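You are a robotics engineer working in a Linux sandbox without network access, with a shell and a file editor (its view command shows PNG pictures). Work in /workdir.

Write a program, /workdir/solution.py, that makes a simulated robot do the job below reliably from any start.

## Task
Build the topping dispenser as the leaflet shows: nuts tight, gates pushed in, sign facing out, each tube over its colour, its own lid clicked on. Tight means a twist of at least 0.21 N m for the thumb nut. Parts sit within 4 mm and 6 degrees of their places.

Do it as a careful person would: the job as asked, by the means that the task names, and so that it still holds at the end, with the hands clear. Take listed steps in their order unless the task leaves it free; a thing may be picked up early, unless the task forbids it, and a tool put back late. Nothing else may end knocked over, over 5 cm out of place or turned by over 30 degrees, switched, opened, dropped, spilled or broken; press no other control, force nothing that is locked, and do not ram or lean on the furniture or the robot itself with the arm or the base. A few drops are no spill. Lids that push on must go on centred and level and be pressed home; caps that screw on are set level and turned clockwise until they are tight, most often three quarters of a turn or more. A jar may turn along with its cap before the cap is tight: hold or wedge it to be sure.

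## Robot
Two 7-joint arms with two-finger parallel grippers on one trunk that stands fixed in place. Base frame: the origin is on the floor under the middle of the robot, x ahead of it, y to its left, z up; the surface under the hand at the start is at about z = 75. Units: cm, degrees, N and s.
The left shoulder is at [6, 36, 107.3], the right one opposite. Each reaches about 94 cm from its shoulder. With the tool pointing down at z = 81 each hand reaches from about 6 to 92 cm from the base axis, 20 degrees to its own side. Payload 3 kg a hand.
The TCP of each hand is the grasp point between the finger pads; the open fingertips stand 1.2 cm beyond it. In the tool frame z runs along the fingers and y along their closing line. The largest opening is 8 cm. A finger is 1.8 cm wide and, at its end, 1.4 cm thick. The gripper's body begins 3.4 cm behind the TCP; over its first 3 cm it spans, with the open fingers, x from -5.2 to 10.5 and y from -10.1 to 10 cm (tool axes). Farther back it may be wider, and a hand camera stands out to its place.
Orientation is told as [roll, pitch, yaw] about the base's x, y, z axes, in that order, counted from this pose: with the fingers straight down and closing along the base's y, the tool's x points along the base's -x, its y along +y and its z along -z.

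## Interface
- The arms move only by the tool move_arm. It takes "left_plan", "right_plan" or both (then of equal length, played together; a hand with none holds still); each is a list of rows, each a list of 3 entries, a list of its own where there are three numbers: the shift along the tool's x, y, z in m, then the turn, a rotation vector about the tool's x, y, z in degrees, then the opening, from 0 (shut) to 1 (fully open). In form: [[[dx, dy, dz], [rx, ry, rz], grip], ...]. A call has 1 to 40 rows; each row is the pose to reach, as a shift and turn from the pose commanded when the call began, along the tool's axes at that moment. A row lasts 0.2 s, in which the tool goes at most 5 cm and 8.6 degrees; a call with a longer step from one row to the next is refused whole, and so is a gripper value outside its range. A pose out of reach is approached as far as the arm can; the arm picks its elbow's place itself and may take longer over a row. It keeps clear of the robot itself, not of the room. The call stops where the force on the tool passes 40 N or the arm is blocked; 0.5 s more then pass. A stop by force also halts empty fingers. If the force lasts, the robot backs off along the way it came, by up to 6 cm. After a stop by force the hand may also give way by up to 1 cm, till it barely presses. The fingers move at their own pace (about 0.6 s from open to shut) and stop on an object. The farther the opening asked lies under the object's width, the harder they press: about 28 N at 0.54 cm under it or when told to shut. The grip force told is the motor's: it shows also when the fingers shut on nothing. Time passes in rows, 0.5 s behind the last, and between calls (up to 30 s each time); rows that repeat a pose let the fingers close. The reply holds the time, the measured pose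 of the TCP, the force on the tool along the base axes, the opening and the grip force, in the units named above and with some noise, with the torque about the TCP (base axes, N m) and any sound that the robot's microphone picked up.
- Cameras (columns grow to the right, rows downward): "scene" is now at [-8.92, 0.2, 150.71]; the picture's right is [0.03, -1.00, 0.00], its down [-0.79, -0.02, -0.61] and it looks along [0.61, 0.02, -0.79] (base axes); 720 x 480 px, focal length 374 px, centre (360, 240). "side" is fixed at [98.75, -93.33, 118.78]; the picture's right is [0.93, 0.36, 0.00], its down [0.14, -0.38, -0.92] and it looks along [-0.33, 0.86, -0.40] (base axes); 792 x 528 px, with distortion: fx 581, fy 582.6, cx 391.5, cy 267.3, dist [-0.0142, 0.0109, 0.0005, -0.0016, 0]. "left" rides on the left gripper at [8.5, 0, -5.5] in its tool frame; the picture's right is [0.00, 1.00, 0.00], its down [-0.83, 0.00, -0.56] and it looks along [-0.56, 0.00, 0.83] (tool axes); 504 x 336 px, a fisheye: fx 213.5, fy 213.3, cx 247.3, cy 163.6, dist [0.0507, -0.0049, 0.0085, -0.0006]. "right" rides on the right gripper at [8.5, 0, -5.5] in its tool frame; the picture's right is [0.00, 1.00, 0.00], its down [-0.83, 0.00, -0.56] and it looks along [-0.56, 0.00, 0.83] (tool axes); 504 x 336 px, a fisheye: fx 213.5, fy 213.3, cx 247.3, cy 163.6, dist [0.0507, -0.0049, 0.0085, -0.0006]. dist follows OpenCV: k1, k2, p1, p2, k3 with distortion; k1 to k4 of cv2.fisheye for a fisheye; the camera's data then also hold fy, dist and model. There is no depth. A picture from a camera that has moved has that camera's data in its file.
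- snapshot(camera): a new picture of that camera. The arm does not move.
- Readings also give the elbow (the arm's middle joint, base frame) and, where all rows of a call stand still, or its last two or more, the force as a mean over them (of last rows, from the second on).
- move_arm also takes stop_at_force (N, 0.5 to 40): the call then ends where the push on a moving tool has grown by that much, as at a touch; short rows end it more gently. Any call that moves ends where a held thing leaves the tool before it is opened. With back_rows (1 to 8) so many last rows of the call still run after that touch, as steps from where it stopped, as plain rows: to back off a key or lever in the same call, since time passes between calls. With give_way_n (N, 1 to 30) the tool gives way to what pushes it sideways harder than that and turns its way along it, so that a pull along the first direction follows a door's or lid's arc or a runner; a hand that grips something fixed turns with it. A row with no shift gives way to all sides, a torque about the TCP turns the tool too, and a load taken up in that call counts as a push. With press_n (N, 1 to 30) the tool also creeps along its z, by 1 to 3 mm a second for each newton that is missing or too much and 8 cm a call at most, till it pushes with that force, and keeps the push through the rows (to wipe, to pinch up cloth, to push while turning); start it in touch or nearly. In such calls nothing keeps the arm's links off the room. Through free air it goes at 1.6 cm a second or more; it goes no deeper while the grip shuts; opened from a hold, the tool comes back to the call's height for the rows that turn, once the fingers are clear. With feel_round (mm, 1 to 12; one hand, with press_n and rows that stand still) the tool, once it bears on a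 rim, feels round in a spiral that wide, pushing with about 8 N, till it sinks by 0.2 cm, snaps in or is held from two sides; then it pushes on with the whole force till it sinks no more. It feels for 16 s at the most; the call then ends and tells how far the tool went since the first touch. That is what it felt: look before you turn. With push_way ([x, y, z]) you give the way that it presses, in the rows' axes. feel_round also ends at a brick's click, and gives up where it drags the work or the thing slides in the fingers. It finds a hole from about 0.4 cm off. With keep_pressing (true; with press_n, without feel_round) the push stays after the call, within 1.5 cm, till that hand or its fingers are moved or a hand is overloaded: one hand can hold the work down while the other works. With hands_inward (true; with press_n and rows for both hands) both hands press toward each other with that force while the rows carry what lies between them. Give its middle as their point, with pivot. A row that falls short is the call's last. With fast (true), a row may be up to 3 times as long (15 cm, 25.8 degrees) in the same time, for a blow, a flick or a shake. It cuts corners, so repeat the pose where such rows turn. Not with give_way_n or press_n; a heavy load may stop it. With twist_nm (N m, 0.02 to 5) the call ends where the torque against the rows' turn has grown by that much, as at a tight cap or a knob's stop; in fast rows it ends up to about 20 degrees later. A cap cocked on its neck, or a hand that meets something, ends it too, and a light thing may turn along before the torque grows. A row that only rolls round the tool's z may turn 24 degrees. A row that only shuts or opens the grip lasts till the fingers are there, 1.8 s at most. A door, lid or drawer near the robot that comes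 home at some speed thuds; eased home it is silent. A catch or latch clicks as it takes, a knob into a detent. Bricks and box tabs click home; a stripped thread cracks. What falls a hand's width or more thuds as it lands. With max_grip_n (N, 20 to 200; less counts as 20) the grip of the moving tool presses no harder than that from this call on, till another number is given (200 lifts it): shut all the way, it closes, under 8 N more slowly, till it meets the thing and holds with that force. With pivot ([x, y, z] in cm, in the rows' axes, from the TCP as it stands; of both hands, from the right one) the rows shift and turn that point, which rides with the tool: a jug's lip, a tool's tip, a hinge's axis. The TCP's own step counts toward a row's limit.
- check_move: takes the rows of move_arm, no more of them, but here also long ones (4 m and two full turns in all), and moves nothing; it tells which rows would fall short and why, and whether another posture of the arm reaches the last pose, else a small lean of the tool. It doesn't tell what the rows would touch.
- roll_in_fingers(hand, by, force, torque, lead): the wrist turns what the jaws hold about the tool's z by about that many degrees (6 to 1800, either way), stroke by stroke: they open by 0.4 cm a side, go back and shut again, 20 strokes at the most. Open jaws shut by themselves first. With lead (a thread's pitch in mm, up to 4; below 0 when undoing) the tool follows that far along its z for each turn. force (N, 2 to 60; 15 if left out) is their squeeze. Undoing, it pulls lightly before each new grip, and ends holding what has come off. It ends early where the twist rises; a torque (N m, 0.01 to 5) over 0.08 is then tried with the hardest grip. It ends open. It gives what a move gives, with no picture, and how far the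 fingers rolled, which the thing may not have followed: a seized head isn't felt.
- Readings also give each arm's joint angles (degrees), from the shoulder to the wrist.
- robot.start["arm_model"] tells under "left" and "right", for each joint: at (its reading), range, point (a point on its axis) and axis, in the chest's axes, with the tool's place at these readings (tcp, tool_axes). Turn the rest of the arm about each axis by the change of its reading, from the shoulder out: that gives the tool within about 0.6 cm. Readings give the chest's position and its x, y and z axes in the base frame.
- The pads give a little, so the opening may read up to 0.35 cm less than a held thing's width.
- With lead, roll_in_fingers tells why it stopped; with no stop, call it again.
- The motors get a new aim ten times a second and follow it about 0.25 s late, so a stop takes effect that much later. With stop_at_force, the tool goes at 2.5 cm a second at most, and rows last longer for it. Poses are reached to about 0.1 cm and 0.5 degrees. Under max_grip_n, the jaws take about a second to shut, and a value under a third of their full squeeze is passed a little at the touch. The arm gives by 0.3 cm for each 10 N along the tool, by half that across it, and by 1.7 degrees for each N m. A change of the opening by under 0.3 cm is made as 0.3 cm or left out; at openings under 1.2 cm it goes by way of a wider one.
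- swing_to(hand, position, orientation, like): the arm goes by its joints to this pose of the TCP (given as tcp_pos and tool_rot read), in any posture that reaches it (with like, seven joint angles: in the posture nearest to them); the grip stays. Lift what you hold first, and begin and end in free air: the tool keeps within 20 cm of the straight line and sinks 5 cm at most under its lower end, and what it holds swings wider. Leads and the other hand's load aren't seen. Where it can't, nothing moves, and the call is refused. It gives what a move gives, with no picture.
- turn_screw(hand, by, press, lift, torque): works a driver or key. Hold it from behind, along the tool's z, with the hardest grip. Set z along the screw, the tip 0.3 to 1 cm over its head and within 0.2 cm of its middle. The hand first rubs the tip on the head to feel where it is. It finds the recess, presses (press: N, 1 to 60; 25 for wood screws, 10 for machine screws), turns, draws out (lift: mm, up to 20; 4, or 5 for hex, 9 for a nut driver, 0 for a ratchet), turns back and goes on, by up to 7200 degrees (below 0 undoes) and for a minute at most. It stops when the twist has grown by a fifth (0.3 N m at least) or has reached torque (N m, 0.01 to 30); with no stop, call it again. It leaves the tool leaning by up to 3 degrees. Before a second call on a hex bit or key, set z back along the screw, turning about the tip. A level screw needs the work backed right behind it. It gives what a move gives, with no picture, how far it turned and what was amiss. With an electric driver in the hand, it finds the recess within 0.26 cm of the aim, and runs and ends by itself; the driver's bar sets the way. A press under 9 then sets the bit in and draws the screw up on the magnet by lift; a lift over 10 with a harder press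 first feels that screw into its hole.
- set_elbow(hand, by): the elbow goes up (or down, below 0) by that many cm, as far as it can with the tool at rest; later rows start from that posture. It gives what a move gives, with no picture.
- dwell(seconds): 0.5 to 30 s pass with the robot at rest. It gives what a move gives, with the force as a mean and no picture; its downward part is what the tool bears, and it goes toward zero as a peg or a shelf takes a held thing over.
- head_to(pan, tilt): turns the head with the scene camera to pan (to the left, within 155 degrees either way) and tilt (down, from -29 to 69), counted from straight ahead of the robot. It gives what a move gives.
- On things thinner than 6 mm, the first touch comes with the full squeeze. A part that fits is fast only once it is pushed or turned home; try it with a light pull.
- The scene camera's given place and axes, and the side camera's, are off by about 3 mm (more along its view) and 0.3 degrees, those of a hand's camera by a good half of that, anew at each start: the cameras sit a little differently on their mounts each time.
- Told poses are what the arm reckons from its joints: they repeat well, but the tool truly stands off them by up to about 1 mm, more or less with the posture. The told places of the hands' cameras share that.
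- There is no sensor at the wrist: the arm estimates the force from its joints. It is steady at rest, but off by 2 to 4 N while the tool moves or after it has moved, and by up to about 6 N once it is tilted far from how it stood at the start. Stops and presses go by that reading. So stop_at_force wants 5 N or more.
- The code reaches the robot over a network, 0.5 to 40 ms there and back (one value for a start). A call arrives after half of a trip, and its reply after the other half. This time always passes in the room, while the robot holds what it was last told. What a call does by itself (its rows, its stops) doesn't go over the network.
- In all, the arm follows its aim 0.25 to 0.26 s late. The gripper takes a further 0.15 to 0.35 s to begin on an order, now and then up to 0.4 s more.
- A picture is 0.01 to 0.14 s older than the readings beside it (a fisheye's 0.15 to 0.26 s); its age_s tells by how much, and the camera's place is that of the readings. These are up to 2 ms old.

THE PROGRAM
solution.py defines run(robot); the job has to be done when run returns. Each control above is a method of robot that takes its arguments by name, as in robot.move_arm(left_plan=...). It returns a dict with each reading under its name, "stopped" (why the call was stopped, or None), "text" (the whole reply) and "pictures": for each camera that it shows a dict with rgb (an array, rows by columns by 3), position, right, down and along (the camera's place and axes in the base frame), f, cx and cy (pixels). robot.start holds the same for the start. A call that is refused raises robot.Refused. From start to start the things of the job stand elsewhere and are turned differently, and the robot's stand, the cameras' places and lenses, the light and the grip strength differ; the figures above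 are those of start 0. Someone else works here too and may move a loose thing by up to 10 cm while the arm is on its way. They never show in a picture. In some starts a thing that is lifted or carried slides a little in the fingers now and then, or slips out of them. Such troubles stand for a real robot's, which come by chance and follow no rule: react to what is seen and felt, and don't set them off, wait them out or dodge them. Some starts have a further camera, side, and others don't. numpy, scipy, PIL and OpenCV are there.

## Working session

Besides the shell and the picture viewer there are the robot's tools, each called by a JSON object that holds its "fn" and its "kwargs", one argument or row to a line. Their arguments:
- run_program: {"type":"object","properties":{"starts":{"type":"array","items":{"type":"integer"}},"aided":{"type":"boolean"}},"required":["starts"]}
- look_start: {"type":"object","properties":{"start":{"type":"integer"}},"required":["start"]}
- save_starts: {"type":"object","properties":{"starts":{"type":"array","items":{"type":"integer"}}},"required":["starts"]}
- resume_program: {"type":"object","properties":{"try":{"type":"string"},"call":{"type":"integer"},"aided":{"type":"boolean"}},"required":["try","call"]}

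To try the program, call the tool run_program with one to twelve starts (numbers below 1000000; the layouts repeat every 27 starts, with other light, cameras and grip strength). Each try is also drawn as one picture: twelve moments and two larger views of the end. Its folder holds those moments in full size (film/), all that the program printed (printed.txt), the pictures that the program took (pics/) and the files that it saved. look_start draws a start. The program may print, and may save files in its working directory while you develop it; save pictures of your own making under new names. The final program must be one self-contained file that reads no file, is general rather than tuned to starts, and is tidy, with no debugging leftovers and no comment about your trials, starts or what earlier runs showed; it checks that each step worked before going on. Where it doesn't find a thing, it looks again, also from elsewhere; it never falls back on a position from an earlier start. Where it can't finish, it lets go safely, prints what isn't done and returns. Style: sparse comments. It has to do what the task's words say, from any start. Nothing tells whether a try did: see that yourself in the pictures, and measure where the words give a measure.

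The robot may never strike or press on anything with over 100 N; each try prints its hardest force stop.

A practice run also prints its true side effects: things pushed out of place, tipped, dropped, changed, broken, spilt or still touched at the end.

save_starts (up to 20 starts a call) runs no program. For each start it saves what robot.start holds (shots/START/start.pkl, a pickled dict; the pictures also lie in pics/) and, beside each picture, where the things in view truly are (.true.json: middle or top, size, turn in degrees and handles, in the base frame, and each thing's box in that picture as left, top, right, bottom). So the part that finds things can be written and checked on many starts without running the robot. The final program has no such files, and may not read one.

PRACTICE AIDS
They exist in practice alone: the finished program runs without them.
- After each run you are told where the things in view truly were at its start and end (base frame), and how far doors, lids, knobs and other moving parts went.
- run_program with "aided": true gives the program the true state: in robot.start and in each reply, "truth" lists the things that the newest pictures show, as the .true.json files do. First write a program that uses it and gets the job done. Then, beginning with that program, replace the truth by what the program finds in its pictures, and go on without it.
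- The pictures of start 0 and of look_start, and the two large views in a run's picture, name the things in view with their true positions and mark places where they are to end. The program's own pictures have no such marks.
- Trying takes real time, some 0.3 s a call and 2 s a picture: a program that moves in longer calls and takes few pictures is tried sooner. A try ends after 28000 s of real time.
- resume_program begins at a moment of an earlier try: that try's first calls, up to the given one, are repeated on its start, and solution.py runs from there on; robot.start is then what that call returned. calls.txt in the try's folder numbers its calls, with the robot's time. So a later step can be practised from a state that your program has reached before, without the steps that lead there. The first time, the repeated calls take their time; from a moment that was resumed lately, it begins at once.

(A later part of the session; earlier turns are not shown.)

View /tmp/m.png

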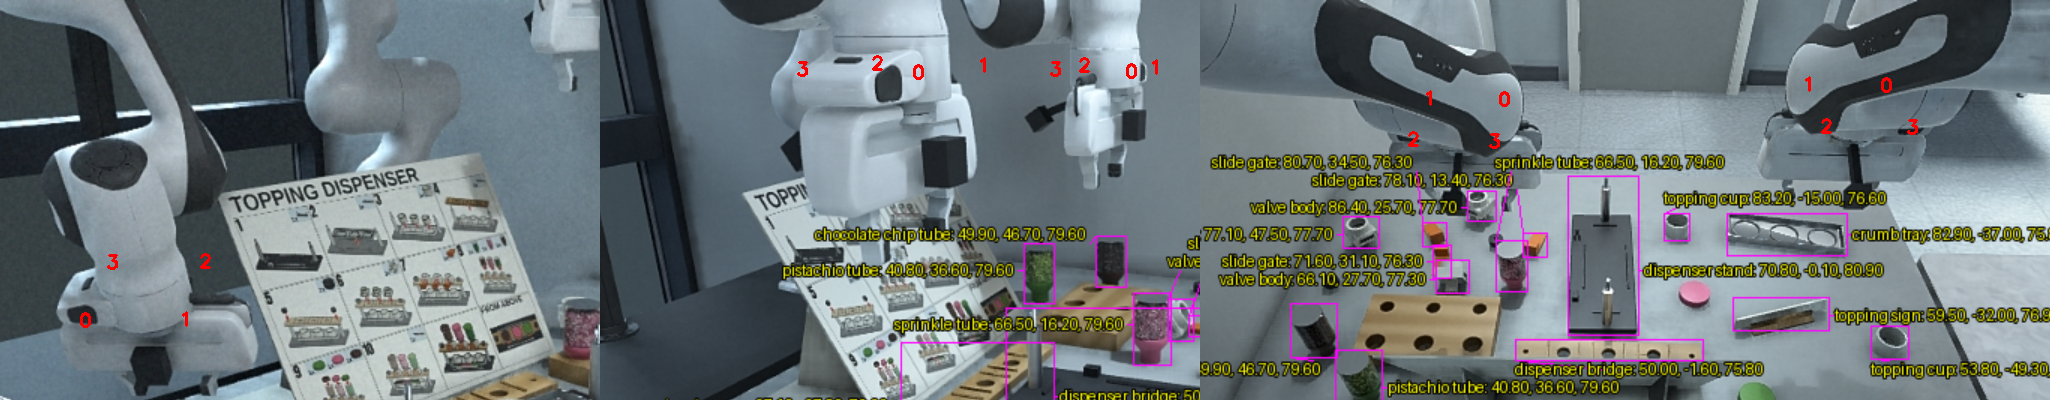

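```bash
cd /workdir && ls && wc -l src/* && cat src/10_geometry.py src/20_parts.py
```

```text
benches
build.py
dev
pics
runs
shots
solution.py
src
start0
view
  268 src/10_geometry.py
  170 src/20_parts.py
  266 src/30_view.py
  174 src/40_find.py
   85 src/45_bench.py
  305 src/50_arm.py
  275 src/60_plan.py
  290 src/70_handle.py
  198 src/90_run.py
 2031 total
"""Builds the topping dispenser in the leaflet's order. Lengths in cm, angles in degrees."""
import copy
import itertools
import time
from dataclasses import dataclass
from functools import cached_property, lru_cache, partial

import cv2
import numpy as np
from scipy.spatial.transform import Rotation

TABLE_Z = 75.0
UP = np.array([0.0, 0.0, 1.0])


class Trouble(Exception):
    """A step did not work as planned."""


# ---------------------------------------------------------------- poses and solids

def shift(x=0.0, y=0.0, z=0.0):
    pose = np.eye(4)
    pose[:3, 3] = x, y, z
    return pose


def turn(x=0.0, y=0.0, z=0.0):
    pose = np.eye(4)
    pose[:3, :3] = cv2.Rodrigues(np.radians([x, y, z], dtype=float))[0]
    return pose


def inverse(pose):
    result = np.eye(4)
    result[:3, :3] = pose[:3, :3].T
    result[:3, 3] = -pose[:3, 3] @ pose[:3, :3]
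    return result


def apply(pose, points):
    return np.asarray(points) @ pose[:3, :3].T + pose[:3, 3]


def unit(vector):
    return vector / (np.linalg.norm(vector) + 1e-12)


def raised(pose, height):
    return shift(z=height) @ pose


def rotvec(rotation):
    return Rotation.from_matrix(rotation[:3, :3]).as_rotvec(degrees=True)


def nudged(pose, change):
    """Shifts a pose and turns it about its own origin, both in base axes."""
    result = turn(*change[3:]) @ pose
    result[:3, 3] = pose[:3, 3] + change[:3]
    return result


def difference(start, end):
    return np.r_[end[:3, 3] - start[:3, 3], rotvec(end @ inverse(start))]


def apart(start, end):
    change = difference(start, end)
    return np.linalg.norm(change[:3]), np.linalg.norm(change[3:])


def between(start, end, step, turn_step, long_way=False):
    change = difference(start, end)
    if long_way:
        change[3:] -= 360 * unit(change[3:])
    count = max(1, int(np.ceil(max(np.linalg.norm(change[:3]) / step, np.linalg.norm(change[3:]) / turn_step))))
    return [nudged(start, change * k / count) for k in range(1, count + 1)]


def yaw_of(pose):
    return np.degrees(np.arctan2(pose[1, 0], pose[0, 0]))


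def tilt_of(pose):
    return np.degrees(np.arccos(np.clip(pose[2, 2], -1, 1)))


def wrapped(angle, period=360):
    return (angle + period / 2) % period - period / 2


def spread(low, high, step):
    return np.linspace(low, high, max(int(np.ceil((high - low) / step - 0.013)), 1) + 1)


def midpoints(low, high, step):
    marks = spread(low, high, step)
    return (marks[1:] + marks[:-1]) / 2


def thinned(rows, count):
    return rows[np.linspace(0, len(rows) - 1, min(count, len(rows))).astype(int)]


def segment(start, end, step):
    start, end = np.asarray(start, float), np.asarray(end, float)
    length = np.linalg.norm(end - start)
    points = start + midpoints(0, length, step)[:, None] * (end - start) / length
    return np.hstack([points, np.tile((end - start) / length, (len(points), 1))])


def rectangle(x, y, z, step):
    return np.vstack([segment((x * i, y * j, z), (-x * j, y * i, z), step) for i in (-1, 1) for j in (-1, 1)])


def circle(x, y, z, radius, step):
    angle = midpoints(0, 2 * np.pi, min(step / radius, 0.5))
    cos, sin = np.cos(angle), np.sin(angle)
    return np.column_stack([x + radius * cos, y + radius * sin, z + 0 * cos, -sin, cos, 0 * cos])


class Box:
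    """A block. Its holes are drilled from above and given as x, y, radius and the height of their floor."""

    def __init__(self, x, y, z, colour=None, drawn=True, holes=()):
        self.low, self.high = np.sort(np.array([x, y, z], float)).T
        self.colour, self.drawn, self.holes = colour, drawn, holes

    def distance(self, points):
        excess = np.maximum(self.low - points, points - self.high)
        worst = np.maximum(np.maximum(excess[..., 0], excess[..., 1]), excess[..., 2])
        outside = np.maximum(excess, 0)
        result = np.sqrt(np.einsum("...i,...i", outside, outside)) + np.minimum(worst, 0)
        for x, y, radius, floor in self.holes:
            inside = radius - np.hypot(points[..., 0] - x, points[..., 1] - y)
            result = np.maximum(result, np.minimum(inside, points[..., 2] - floor))
        return result

    def hides(self, points, eye):
        way = eye - points + 1e-9
        first, second = (self.low + 0.02 - points) / way, (self.high - 0.02 - points) / way
        enter, leave = np.minimum(first, second).max(1), np.maximum(first, second).min(1)
        return np.maximum(enter, 0) < np.minimum(leave, 1)

    def edges(self, step):
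        corners = [np.where(bits, self.high, self.low) for bits in itertools.product((0, 1), repeat=3)]
        return ([segment(a, b, step) for a, b in itertools.combinations(corners, 2) if (a != b).sum() == 1]
                + [circle(x, y, self.high[2], radius, step) for x, y, radius, _ in self.holes])

    def flanks(self, eye, step):
        return []

    def skin(self, step):
        marks = [spread(low, high, step) for low, high in zip(self.low, self.high)]
        grid = np.stack(np.meshgrid(*marks), -1).reshape(-1, 3)
        return grid[np.abs(self.distance(grid)) < 1e-6]


class Round:
    """An upright cylinder or cone, with an optional bore."""

    def __init__(self, z, radius, colour=None, bore=0.0, at=(0, 0), drawn=True):
        self.z, self.radii = z, np.broadcast_to(radius, 2)
        self.bore, self.at = bore, np.array(at, float)
        self.colour, self.drawn = colour, drawn

    def distance(self, points):
        radial = np.hypot(points[..., 0] - self.at[0], points[..., 1] - self.at[1])
        side = radial - np.interp(points[..., 2], self.z, self.radii)
        if self.bore:
            side = np.maximum(side, self.bore - radial)
        end = np.maximum(self.z[0] - points[..., 2], points[..., 2] - self.z[1])
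        return np.hypot(np.maximum(side, 0), np.maximum(end, 0)) + np.minimum(np.maximum(side, end), 0)

    def hides(self, points, eye):
        way = eye - points + 1e-9
        start, flat = points[:, :2] - self.at, way[:, :2]
        a, b, c = (flat ** 2).sum(1), (start * flat).sum(1), (start ** 2).sum(1)
        root = np.sqrt(np.maximum(b * b - a * (c - (self.radii.min() - 0.02) ** 2), 0))
        ends = (np.array([[self.z[0] + 0.02], [self.z[1] - 0.02]]) - points[:, 2]) / way[:, 2]
        enter = np.maximum(np.maximum((-b - root) / a, ends.min(0)), 0)
        leave = np.minimum(np.minimum((-b + root) / a, ends.max(0)), 1)
        widest = np.maximum(c + enter * (2 * b + enter * a), c + leave * (2 * b + leave * a))
        return (enter < leave) & (widest > (self.bore + 0.02) ** 2)

    def edges(self, step):
        rims = [circle(*self.at, z, radius, step) for z, radius in zip(self.z, self.radii)]
        return rims + [circle(*self.at, z, self.bore, step) for z in self.z if self.bore]

    def flanks(self, eye, step):
        offset = eye[:2] - self.at
        slope = (self.radii[1] - self.radii[0]) / (self.z[1] - self.z[0])
        cosine = (self.radii[0] + slope * (eye[2] - self.z[0])) / (np.hypot(*offset) + 1e-9)
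        if abs(cosine) > 0.9:
            return []
        angles = np.arctan2(offset[1], offset[0]) + np.arccos(cosine) * np.array([-1, 1])
        return [segment(*[np.r_[self.at + radius * side, z] for z, radius in zip(self.z, self.radii)], step)
                for side in np.column_stack([np.cos(angles), np.sin(angles)])]

    def skin(self, step):
        rings = [(z, np.interp(z, self.z, self.radii)) for z in spread(*self.z, step)]
        rings += [(z, r) for z, radius in zip(self.z, self.radii)
                  for r in spread(max(self.bore, 0.1), radius, step)[:-1]]
        return np.vstack([circle(*self.at, z, radius, step)[:, :3] for z, radius in rings])


class Shape:
    """A union of solids. Its edges are rows of a point and a direction."""

    def __init__(self, solids, lines=(), step=0.3):
        self.solids, self.lines, self.step = solids, list(lines), step

    def distance(self, points):
        return np.min([solid.distance(points) for solid in self.solids], axis=0)

    def hides(self, points, eye):
        return np.any([solid.hides(points, eye) for solid in self.solids], axis=0)

    @cached_property
    def creases(self):
        edges = np.vstack([edge for solid in self.solids if solid.drawn for edge in solid.edges(self.step)])
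        first = np.cross(edges[:, 3:], np.where(np.abs(edges[:, 5:]) > 0.9, [1, 0, 0], UP))
        second = np.cross(edges[:, 3:], first)
        filled = sum(self.distance(edges[:, :3] + a * first + b * second) < 0
                     for a in (-0.04, 0.04) for b in (-0.02, 0.02))
        return np.vstack([edges[filled % 2 == 1]] + self.lines)

    def all_edges(self, eye):
        flanks = [edge for solid in self.solids if solid.drawn for edge in solid.flanks(eye, self.step)]
        return np.vstack([self.creases] + flanks)

    def outline(self, eye):
        edges = self.all_edges(eye)
        return edges[~self.hides(edges[:, :3], eye)]

    @cached_property
    def skin(self):
        points = np.vstack([solid.skin(max(0.6, self.step)) for solid in self.solids])
        return points[self.distance(points) > -0.05]

    @cached_property
    def hulls(self):
        return [solid.skin(5) for solid in self.solids]

    @cached_property
    def paint(self):
        coats = [(solid.skin(2 * self.step), solid.colour) for solid in self.solids if solid.colour]
        points = np.vstack([points for points, _ in coats])
        colours = np.concatenate([[colour] * len(points) for points, colour in coats])
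        outside = self.distance(points) > -0.01
        return points[outside], colours[outside]

    def painted(self, eye, count):
        """Some points of the surface (with an eye, those that it sees) and their colours."""
        points, colours = self.paint
        chosen = np.random.default_rng(0).permutation(len(points))[:count]
        if eye is not None:
            chosen = chosen[~self.hides(points[chosen], eye)]
        return points[chosen], colours[chosen]

    @cached_property
    def centre(self):
        return (self.skin.min(0) + self.skin.max(0)) / 2

    @cached_property
    def radius(self):
        return np.linalg.norm(self.skin - self.centre, axis=1).max()


# ---------------------------------------------------------------- the kit

SIDES = (-1, 1)
COLUMNS = (-1, 0, 1)
PITCH = 7.6
ROW_Y = 0.7
POST_X = 14.0
CLIP_Y = -4.9
BASE_TOP = 1.6
POST_TOP = 9.4
TRAY_FLOOR = 0.4
BRIDGE_TOP = POST_TOP + 1.2
FLAVOURS = ("brown", "pink", "green")


@dataclass(frozen=True)
class Grip:
    """Where the TCP goes on a part, how wide the part is there, and the hand's turns about the part's z."""
    centre: tuple
    width: float
    yaws: tuple = (0,)
    cost: float = 0.0
    play: float = 1.6


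@dataclass(eq=False)
class Kind:
    """A sort of thing: its symmetry, grips, ways to lie, tilts that it drops back from and points that go in first."""
    name: str
    shape: Shape
    period: int = 360
    grips: tuple = ()
    tipped: tuple = ()
    rights_itself: tuple = ()
    leads: tuple = ((0, 0, 0),)

    @cached_property
    def symmetries(self):
        return [turn(z=yaw) for yaw in range(0, 360, self.period or 15)]

    def resting(self, rotation):
        return shift(z=-apply(rotation, self.shape.skin)[:, 2].min()) @ rotation


@dataclass(eq=False)
class Thing:
    kind: Kind
    pose: np.ndarray
    score: float = 1.0
    flavour: str = None
    parent: "Thing" = None

    @property
    def centre(self):
        return apply(self.pose, self.kind.shape.centre)

    def distance(self, points):
        return self.kind.shape.distance(apply(inverse(self.pose), points))

    def surface(self, count=10000):
        return apply(self.pose, thinned(self.kind.shape.skin, count))


def span(half, middle=0.0):
    return middle - half, middle + half


def stand_shape():
    rib, clip = (BASE_TOP, BASE_TOP + 0.4), (BASE_TOP, 2.8)
    solids = [Box(span(15.74), span(6.03), (0, 1.43), "black")]
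    for side in SIDES:
        solids += [Round((BASE_TOP, POST_TOP), 0.9, at=(side * POST_X, ROW_Y)),
                   Round((POST_TOP, 11.65), 0.37, at=(side * POST_X, ROW_Y)),
                   Box(span(6.05), span(0.14, ROW_Y + side * 4.05), rib),
                   Box(span(0.14, side * 11.85), span(2.5, ROW_Y), rib),
                   Box(span(0.15, side * 9.25), span(0.62, CLIP_Y), clip)]
        solids += [Box(span(0.84, side * 8.26), span(0.16, CLIP_Y + cheek * 0.46), clip) for cheek in SIDES]
    return Shape(solids)


def tray_shape():
    solids = [Box(span(11.2), span(3.4), (0, 0.28), "grey", drawn=False)]
    solids += [Round((0.28, 0.72), 2.94, bore=2.67, at=(k * PITCH, 0)) for k in COLUMNS]
    for side, (half, z) in itertools.product(SIDES, ((3.42, (0.2, 0.7)), (3.55, (0.7, 1.2)), (3.66, (1.2, 1.6)))):
        solids += [Box(span(7.8 + half), span(0.05, side * half), z, drawn=False),
                   Box(span(0.05, side * (7.8 + half)), span(half), z, drawn=False)]
    return Shape(solids, [rectangle(7.8 + half, half, z, 0.3) for half, z in ((3.77, 1.6), (3.58, 1.6), (3.32, 0.28))])


def bridge_shape():
    ribs = [Box(span(0.125, k * PITCH + side * 2.645), span(2.2), (1.2, 1.6), drawn=False)
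            for k in COLUMNS for side in SIDES]
    holes = [(k * PITCH, 0, 1.15, -9) for k in COLUMNS] + [(side * POST_X, 0, 0.45, -9) for side in SIDES]
    return Shape([Box(span(15.7), span(2.8), (0, 1.2), "wood", holes=holes)] + ribs)


def valve_shape():
    return Shape([Round((0, 2.2), 1.06), Box(span(2.4), span(2.5), (2.2, 2.66), "grey"),
                  *[Box((side * 1.59, side * 2.4), span(2.5), (2.66, 3.52)) for side in SIDES],
                  Box(span(2.4), span(2.5), (3.52, 4.04), "grey"), Round((4.04, 5.5), 2.06, bore=1.6)], step=0.2)


def sign_shape():
    labels = [Box(span(2.8, 6 * k), (-0.23, -0.2), (1.4, 2.5), colour, drawn=False)
              for k, colour in enumerate(FLAVOURS, -1)]
    return Shape([Box(span(9), span(0.2), (0, 2.6))] + labels, step=0.2)


def cup_shape():
    return Shape([Round((0, 0.33), 2.45), Round((0.33, 3.15), 2.45, "grey", bore=2.16)], step=0.2)


def gate_shape():
    return Shape([Box(span(1.39), (-1.85, 3.18), (0, 0.7), "orange"),
                  Box(span(1.34), (-3.18, -1.85), (0, 2.53), "orange")], step=0.2)


def tube_shape():
    return Shape([Round((0, 1.85), 1.48, "filled"), Round((1.85, 3.05), (1.48, 2.48), "filled"),
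                  Round((3.05, 7.5), 2.48, "filled"), Round((7.5, 9.2), 2.48)], step=0.2)


def holder_shape():
    rails = [Box(span(6), (side * 0.35, side * 0.94), (0.56, 1.56), "wood") for side in SIDES]
    return Shape([Box(span(6), span(2.2), (0, 0.56), "wood")] + rails)


def axial_grips(width, *heights, yaws=(0,)):
    return tuple(Grip((0, 0, z), width, yaws, 0.3 * k) for k, z in enumerate(heights))


ON_SIDE, UPSIDE_DOWN = turn(x=90), turn(x=180)
ACROSS = (90, 270)
STAND = Kind("stand", stand_shape())
TRAY = Kind("crumb tray", tray_shape(), 180, (Grip((0, 3.6, 1.95), 0.3, (0, 180)), Grip((0, 3.6, 2.15), 0.3, (0, 180), 0.3)))
BRIDGE = Kind("bridge", bridge_shape(), 180,
              axial_grips(5.6, 1.4, 1.7) + tuple(Grip((x, 0, z), 5.54, ACROSS, z + x / 4, 0.66)
                                                for x in (0, PITCH) for z in (2.46, 2.6, 2.7)),
              leads=((-POST_X, 0, 0), (POST_X, 0, 0)))
CUP = Kind("cup", cup_shape(), 0, axial_grips(4.9, 2.95, 3.25, 2.0), (ON_SIDE, UPSIDE_DOWN), (15, 30))
NUT = Kind("thumb nut", Shape([Round((0.4, 1.77), 1.46, "black", bore=0.39), Round((0, 0.4), 0.9)], step=0.2), 0,
           axial_grips(2.95, 1.6, 1.95), (ON_SIDE,), (15, 30))
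VALVE = Kind("valve body", valve_shape(), 180,
             axial_grips(4.1, 5.45, 5.75, yaws=range(0, 180, 15))
             + (Grip((0, 0, 3.7), 4.8, (90,), -0.5), Grip((0, 0, 3.7), 5.0, cost=0.4)),
             tuple(turn(*axis) for tilt in (56, 90, 103) for axis in ((tilt, 0), (0, tilt))) + (UPSIDE_DOWN,))
GATE = Kind("slide gate", gate_shape(), 360,
            (Grip((0, -2.9, 2.0), 2.7, ACROSS), Grip((0, -2.5, 1.9), 2.7, ACROSS, 0.3),
             Grip((0, -3.4, 2.0), 2.7, ACROSS, 1.5), Grip((0, -2.52, 2.4), 1.35, (0, 180), 0.5)),
            (turn(y=90), turn(y=-90), turn(x=90), turn(x=-160)), (15, 30), ((-1.4, 3.2, 0), (1.4, 3.2, 0)))
TUBE = Kind("tube", tube_shape(), 0, axial_grips(5.0, 7.4, 8.4), (ON_SIDE,))
LIDS = [Kind(f"{colour} lid", Shape([Round((0, 1.37), 2.79, colour)], step=0.2), 0,
             axial_grips(5.6, 1.4, 1.7), (ON_SIDE,), (15, 30)) for colour in FLAVOURS]
SIGN = Kind("sign", sign_shape(), 360, (Grip((0, 0, 2.6), 0.4, (0, 180)),), (turn(x=90), turn(x=-90)))
HOLDER = Kind("sign holder", holder_shape(), 360, (Grip((0, 0, 1.95), 1.9, (0, 180)), Grip((0, 0, 2.2), 1.9, (0, 180), 0.5)))
IN_HOLDER = shift(z=0.6)
RACK_FLOOR = 0.65
RACK_HOLES = [(8.2 * k, y, radius, RACK_FLOOR) for k in COLUMNS for y, radius in ((4, 1.64), (-4, 1.25))]
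RACK = Kind("rack", Shape([Box(span(11.5), span(7), (0, 2.75), "wood", holes=RACK_HOLES)]))
LEAFLET = Kind("leaflet", Shape([Box(span(21), (0, 0.1), (0.5, 30.5), "grey")],
                                [segment((x, 0, 1.3), (x, 0, 27.4), 0.6) for x in (-10.1, 0, 10.1)]
                                + [segment((-20, 0, z), (20, 0, z), 0.6) for z in (10, 18.7, 27.4)], step=0.6))
LEAFLET_LEAN = turn(x=-30)
EASEL_FOOT = Kind("easel", Shape([Box(span(21), (0, 18.5), (0, 0.5))], step=1))
TABLE_HALF = np.array([40.5, 60.0])
TABLE = Kind("table", Shape([Box(*map(span, TABLE_HALF), (-0.1, 0), "grey")], step=1.5), 180)
ELBOW_ROOM = Kind("room for a hand", Shape([Round((-5, 10), 11)], step=3))
WALL = Kind("wall", Shape([Box(span(150), (0, 40), (0, 100))], step=10))
```

```bash
cd /workdir && cat src/50_arm.py
```

```text
# ---------------------------------------------------------------- arms

FINGERS_DOWN = np.diag([-1.0, 1.0, -1.0, 1.0])
UPPER_ARM, FOREARM, FOREARM_KINK = 32.66, 39.28, np.radians(12.1)
WRIST_OFFSET, FLANGE_TO_TCP = 8.8, 21.0
FOREARM_BALLS = np.array([(0, 0, 5.7), (0, 4, 5.7), (0, 8, 6), (5, 9, 4.8), (10, 8, 4.6), (15, 6.5, 5), (19, 3.5, 6.2),
                          (23, 0, 6.5), (29, 0, 6.5)])  # back from the wrist, toward the side link, radius
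JOINT_MARGINS = (8, 8, 8, 2, 8, 8, 6)
RISES = np.array([0, 3, 6, 10, 15, 21, 28])
FULLY_OPEN = 8.0
GENTLE, FIRM = 20, 200
PICTURE_AGE = 0.4


def pointing_down(position, yaw=0.0, pitch=0.0, roll=0.0):
    return shift(*position) @ turn(z=yaw) @ turn(y=pitch) @ turn(x=roll) @ FINGERS_DOWN


def lean_of(tool):
    return 180 - tilt_of(tool)


def balls(points, radius):
    return np.column_stack([points, np.full(len(points), radius)])


@lru_cache(maxsize=None)
def hand_balls(gap):
    """The hand and the last link as balls (x, y, z, radius) in the tool frame."""
    body = [Box(span(2.2), span(10), (-5, -3.5)), Box(span(2.9), span(10), (-10.5, -5.5)),
            Box((-5.1, -3), span(1.5), (-7.7, -4.1)), Box((7.5, 10.4), span(1.4), (-8, -4.7)),
            Box((3, 8), span(1), (-10, -7.5))]
    parts = [balls(solid.skin(1.0), 0.3) for solid in body]
    for side in SIDES:
        for thickness, z in ((1.4, (-0.9, 1.2)), (1.9, (-1.9, -1.3)), (2.5, (-3.4, -2.2))):
            parts.append(balls(Box(span(0.9), (side * gap / 2, side * (gap / 2 + thickness)), z).skin(0.5), 0))
    parts += [balls([(0, 0, z) for z in (-13, -17, -21, -25)], 5), balls(circle(0, 0, -12.3, 7, 2)[:, :3], 2.2)]
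    return np.vstack(parts)


def coarse(own):
    """Fewer and larger balls for an arm."""
    return np.vstack([own[:-40:7] + (0, 0, 0, 0.5), own[-40:]])


def over_table(own):
    return (own[:, 2] - own[:, 3]).min() - TABLE_Z


class Hand:
    """One arm: its readings, what it holds and where it can go."""

    def __init__(self, rig, name):
        self.rig, self.name = rig, name
        self.side = 1 if name == "left" else -1
        self.shoulder = np.array(rig.reply["chest position"]) + (6, 36 * self.side, 0)
        self.rest = pointing_down((46, 37 * self.side, 112))
        self.opening = FULLY_OPEN
        picture, told = rig.reply["pictures"][name], np.eye(4)
        told[:3] = np.column_stack([picture[key] for key in ("right", "down", "along", "position")])
        self.mount = inverse(self.pose) @ told
        self.grey = self.load = self.hold = self.grip = None
        self.failures = []
        self.model = {key: np.array(value, float) for key, value in rig.robot.start["arm_model"][name].items()}

    def reading(self, key):
        return np.array(self.rig.reply[f"{self.name}_{key}"], float)

    @property
    def pose(self):
        roll, pitch, yaw = self.reading("tool_rot")
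        return pointing_down(self.reading("tcp_pos"), yaw, pitch, roll)

    @property
    def gap(self):
        return float(self.reading("finger_gap"))

    def posture(self, pose):
        """The joint angles with the elbow up, the slack to their limits, and the elbow, wrist and forearm axis."""
        along = pose[:3, 2]
        flange = pose[:3, 3] - FLANGE_TO_TCP * along
        crank = unit((flange - self.shoulder) * (1, 1, 0))
        for _ in range(3):
            offset = flange - WRIST_OFFSET * crank - self.shoulder
            reach, out = np.linalg.norm(offset), unit(offset * (1, 1, 0))
            corner = np.arccos(np.clip((FOREARM ** 2 + reach ** 2 - UPPER_ARM ** 2) / (2 * FOREARM * reach), -1, 1))
            dip = corner - np.arcsin(offset[2] / reach)
            bend = np.arctan2(-along[2], along @ out) - dip - FOREARM_KINK
            slope = dip + FOREARM_KINK + min(bend - 0.2, 0)
            forearm = np.cos(slope) * out - np.sin(slope) * UP
            crank = unit(forearm - along * (forearm @ along))
        wrist = self.shoulder + offset
        elbow = wrist + FOREARM * (np.sin(dip) * UP - np.cos(dip) * out)
        left = np.array([-out[1], out[0], 0])
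        lift = np.degrees(np.arctan2((elbow - self.shoulder) @ out, elbow[2] - self.shoulder[2])) - 14.6
        twist = np.degrees(np.arctan2(along @ left, -along @ (np.sin(slope) * out + np.cos(slope) * UP)))
        roll = np.degrees(np.arctan2(-crank @ pose[:3, 1], -crank @ pose[:3, 0]))
        joints = [-self.side * np.degrees(np.arctan2(out[1], out[0])), lift, 0, 90 + np.degrees(slope) - lift,
                  -self.side * twist, np.degrees(np.arccos(forearm @ along)), wrapped(self.side * roll + 45) - 45]
        slack = min(71.7 - reach, reach - 23.5, (np.degrees(bend) - 10) / 3, (80 - abs(twist)) / 5,
                    (140 - joints[5]) / 3, (154 - abs(joints[6] + 45)) / 4)
        return joints, slack, (elbow, wrist, forearm)

    def slack(self, pose):
        return self.posture(pose)[1]

    def chain(self, joints):
        """The tool's pose, and a point and the axis of each joint."""
        frame, points, axes = shift(*self.rig.reply["chest position"]), [], []
        for point, axis, angle in zip(self.model["point"], self.model["axis"], joints - self.model["at"]):
            points.append(apply(frame, point))
            axes.append(frame[:3, :3] @ axis)
            frame = frame @ shift(*point) @ turn(*axis * angle) @ shift(*-point)
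        tool = shift(*self.model["tcp"])
        tool[:3, :3] = self.model["tool_axes"].T
        return frame @ tool, np.array(points), np.array(axes)

    def follow(self, path):
        """The arm's places along a path as the robot's least joint motion leads it, or None near a limit.

        At a joint's limit the robot would throw its elbow aside.
        """
        joints, arms = self.reading("joint angles"), []
        if max(apart(self.pose, path[0])) > 10:
            joints = np.array(self.posture(path[0])[0])
        low, high = self.model["range"].T
        margins = np.minimum(JOINT_MARGINS, np.minimum(joints - low, high - joints) - 1.5).clip(-0.5)
        for pose in path:
            for _ in range(2 if arms else 6):
                tool, points, axes = self.chain(joints)
                jacobian = np.vstack([np.radians(np.cross(axes, tool[:3, 3] - points)).T, axes.T])
                joints = joints + jacobian.T @ np.linalg.solve(jacobian @ jacobian.T + 1e-4 * np.eye(6),
                                                               difference(tool, pose))
            if (np.minimum(joints - low, high - joints) < margins).any():
                return None
            arms.append((points[3], points[4], axes[4] * np.sign(axes[4] @ (points[4] - points[3]))))
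        return arms

    def balls(self, pose, gap, arm=None):
        elbow, wrist, forearm = arm or self.posture(pose)[2]
        aside = self.side * unit(np.cross(pose[:3, 2], forearm))
        link = np.column_stack([wrist + FOREARM_BALLS[:, :2] @ [-forearm, aside], FOREARM_BALLS[:, 2]])
        hand = hand_balls(round(gap, 1)).copy()
        hand[:, :3] = apply(pose, hand[:, :3])
        return np.vstack([hand, link, balls([elbow], 10)])


class Rig:
    """The robot: its plain moves, its pictures and its ways round the things on the bench."""

    def __init__(self, robot):
        self.robot, self.reply = robot, dict(robot.start)
        self.hands = [Hand(self, "left"), Hand(self, "right")]
        self.bench = None

    def other(self, hand):
        return self.hands[hand is self.hands[0]]

    def call(self, control, **arguments):
        try:
            reply = getattr(self.robot, control)(**arguments)
        except self.robot.Refused as refusal:
            raise Trouble(f"{control} was refused: {refusal}") from None
        self.reply.update(reply)
        for hand in self.hands:
            if hand.load:
                self.bench.relocate(hand.load, hand.pose @ hand.hold)
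        return reply

    def plans(self, paths):
        length, plans = max(map(len, paths.values())), {}
        for hand, path in paths.items():
            back = inverse(hand.pose)
            steps = [back @ path[min(k, len(path) - 1)] for k in range(length)]
            plans[f"{hand.name}_plan"] = [[(step[:3, 3] / 100).tolist(), rotvec(step).tolist(),
                                           float(np.clip(hand.opening / FULLY_OPEN, 0, 1))] for step in steps]
        return plans

    def play(self, paths, **options):
        """Runs the hands along their paths. Tells whether a touch that was asked for has ended the move."""
        if not all(hand.follow(path) for hand, path in paths.items()):
            raise Trouble("a move would bring a joint to its limit")
        for first in range(0, max(map(len, paths.values())), 40):
            part = {hand: path[first:first + 40] or [hand.pose] for hand, path in paths.items()}
            reply = self.call("move_arm", **self.plans(part), **options)
            stopped = reply["stopped"]
            for hand in paths:
                if hand.load and (hand.gap < 0.35 * hand.grip.width or "left the tool" in (stopped or "")):
                    raise Trouble(f"the {hand.load.kind.name} has slipped")
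            if "out of reach" in reply["text"]:
                raise Trouble("a pose was out of reach")
            if stopped and not options:
                raise Trouble(f"a move was stopped: {stopped}")
            if stopped:
                return True
        return False

    def move(self, hand, goal, step=2.5, **options):
        return self.play({hand: between(hand.pose, goal, step, 7)}, **options)

    def settle_at(self, hand, goal, points=((0, 0, 0),), way=UP):
        """Moves to a pose, and again till some points in the tool frame are on their lines along the way."""
        for tolerance in (0.05, 0.05, 0.06, 0.07, 0.08, 0.1):
            self.move(hand, goal)
            error = np.linalg.norm(np.cross(apply(hand.pose, points) - apply(goal, points), way), axis=1).max()
            if error < tolerance:
                break
        if tolerance > 0.07: log("   settle", tolerance, error)  #DEV

    def set_jaws(self, hand, opening, squeeze=FIRM):
        hand.opening = min(opening, FULLY_OPEN)
        self.play({hand: [hand.pose] * 3}, max_grip_n=squeeze)

    def carry(self, team, path, **options):
        return self.play({hand: [pose @ offset for pose in path] for hand, offset in team.items()}, **options)

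    def look(self, hand):
        time.sleep(PICTURE_AGE)
        picture = self.call("snapshot", camera=hand.name)["pictures"][hand.name]
        view = View(picture, hand.pose, hand.mount, hand.gap, hand.grey)
        view.carried = [(hand.load.kind.shape, hand.load.pose)] if hand.load else []
        return view

    def rooms(self, own, things):
        """The distances of some balls, up to 3 cm, from each thing. Those of the fingers count threefold."""
        rooms = np.full(len(things), 3.0)
        for k, thing in enumerate(things):
            offsets = own[:, :3] - thing.centre
            near = own[np.einsum("ij,ij->i", offsets, offsets) < (thing.kind.shape.radius + own[:, 3] + 3) ** 2]
            if len(near):
                rooms[k] = ((thing.distance(near[:, :3]) - near[:, 3]) * np.where(near[:, 3], 1, 3)).min(initial=3)
        return rooms

    def arms_apart(self, poses):
        first, second = [coarse(coarse(hand.balls(poses.get(hand, hand.pose), FULLY_OPEN))) for hand in self.hands]
        return (np.linalg.norm(first[:, None, :3] - second[:, :3], axis=2) - first[:, 3:] - second[:, 3]).min()

    def route(self, team, start, goal, load=None, hold=np.eye(4)):
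        """A frame's way up, across and down that keeps clear of everything, or None.

        The team tells where each tool is in that frame, and the hold where the load is.
        """
        carried = [load, *self.bench.riders(load)] if load else []
        things = [self.bench.wall, *self.bench.others(*carried)]
        cargo = np.vstack([np.zeros((0, 3))] + [apply(hold @ inverse(load.pose), thing.surface(300)) for thing in carried])

        def room(pose, arms):
            tools = {hand: pose @ offset for hand, offset in team.items()}
            own = [hand.balls(tools[hand], max(hand.gap, hand.opening), arm) for hand, arm in zip(team, arms)]
            return min(*self.rooms(np.vstack(own + [balls(apply(pose, cargo), 0.01)]), things), self.arms_apart(tools))

        def slack(pose):
            return min(hand.slack(pose @ offset) for hand, offset in team.items())

        def rise(pose, height):
            way = between(pose, raised(pose, max(height - pose[2, 3], 0)), 2.6 * pace, 7)
            return list(itertools.takewhile(lambda each: slack(each) > least_slack + 0.1, [pose] + way))

        lowest = TABLE_Z + (2 + max(pose[2, 3] - apply(pose, cargo)[:, 2].min() for pose in (start, goal)) if load else 12)
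        least_slack, pace = min(0, slack(start) - 0.2, slack(goal) - 0.2), 1 / len(team)
        home = np.mean([hand.shoulder[:2] for hand in team], axis=0) * 0.6 + (56, 0)
        for detour, height, long_way in itertools.product((0, 0.4, 1), lowest + RISES, (0, 1)):
            up, down = rise(start, height), rise(goal, height)[::-1]
            across = between(up[-1], down[0], (2.8 if detour else 3.8) * pace, 7.5 * pace, long_way)
            if detour:
                bulge = ((*home, height) - across[len(across) // 2][:3, 3]) * (detour, detour, 1)
                across += [across[-1]] * int(np.linalg.norm(bulge) * 2 - len(across))
                across = [shift(*bulge * np.sin(np.pi * k / len(across))) @ pose for k, pose in enumerate(across, 1)]
            up, down = up[1:], down[1:]
            path = [start] + up + across + down
            if all(slack(pose) > least_slack for pose in path):
                arms = [hand.follow([pose @ offset for pose in path]) for hand, offset in team.items()]
                if all(arms):
                    states = list(zip(path, zip(*arms)))
                    first, top, over, last = [room(*states[k]) for k in (0, len(up), -len(down) - 1, -1)]
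                    needs = ([min(0.5, first)] * len(up) + [min(1.5, top, over)] * len(across)
                             + [min(0.5, last)] * len(down))
                    if all(room(*state) > need - 0.3 for state, need in zip(states[1:], needs)):
                        return path[1:]
        return None

    def travel(self, hand, goal):
        path = self.route({hand: np.eye(4)}, hand.pose, goal, hand.load, hand.hold)
        if path is None:
            raise Trouble(f"the {hand.name} hand has no free way")
        self.play({hand: path + [goal]})

    def park(self, hand):
        if max(apart(hand.pose, hand.rest)) > 3:
            self.travel(hand, hand.rest)
        if np.abs(hand.reading("joint angles") - hand.posture(hand.rest)[0]).max() > 15:
            self.straighten(hand, hand.rest[:3, 3])

    def straighten(self, hand, position):
        """Points the tool straight down in free air, with the elbow up."""
        self.call("swing_to", hand=hand.name, position=position.tolist(), orientation=[0, 0, 0],
                  like=[float(angle) for angle in hand.posture(pointing_down(position))[0]])

    def make_ready(self, hand):
        """Gets the other arm out of the way, and straightens this one if its elbow has wandered."""
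        self.park(self.other(hand))
        if abs(hand.reading("joint angles")[2]) > 25:
            self.park(hand)
```

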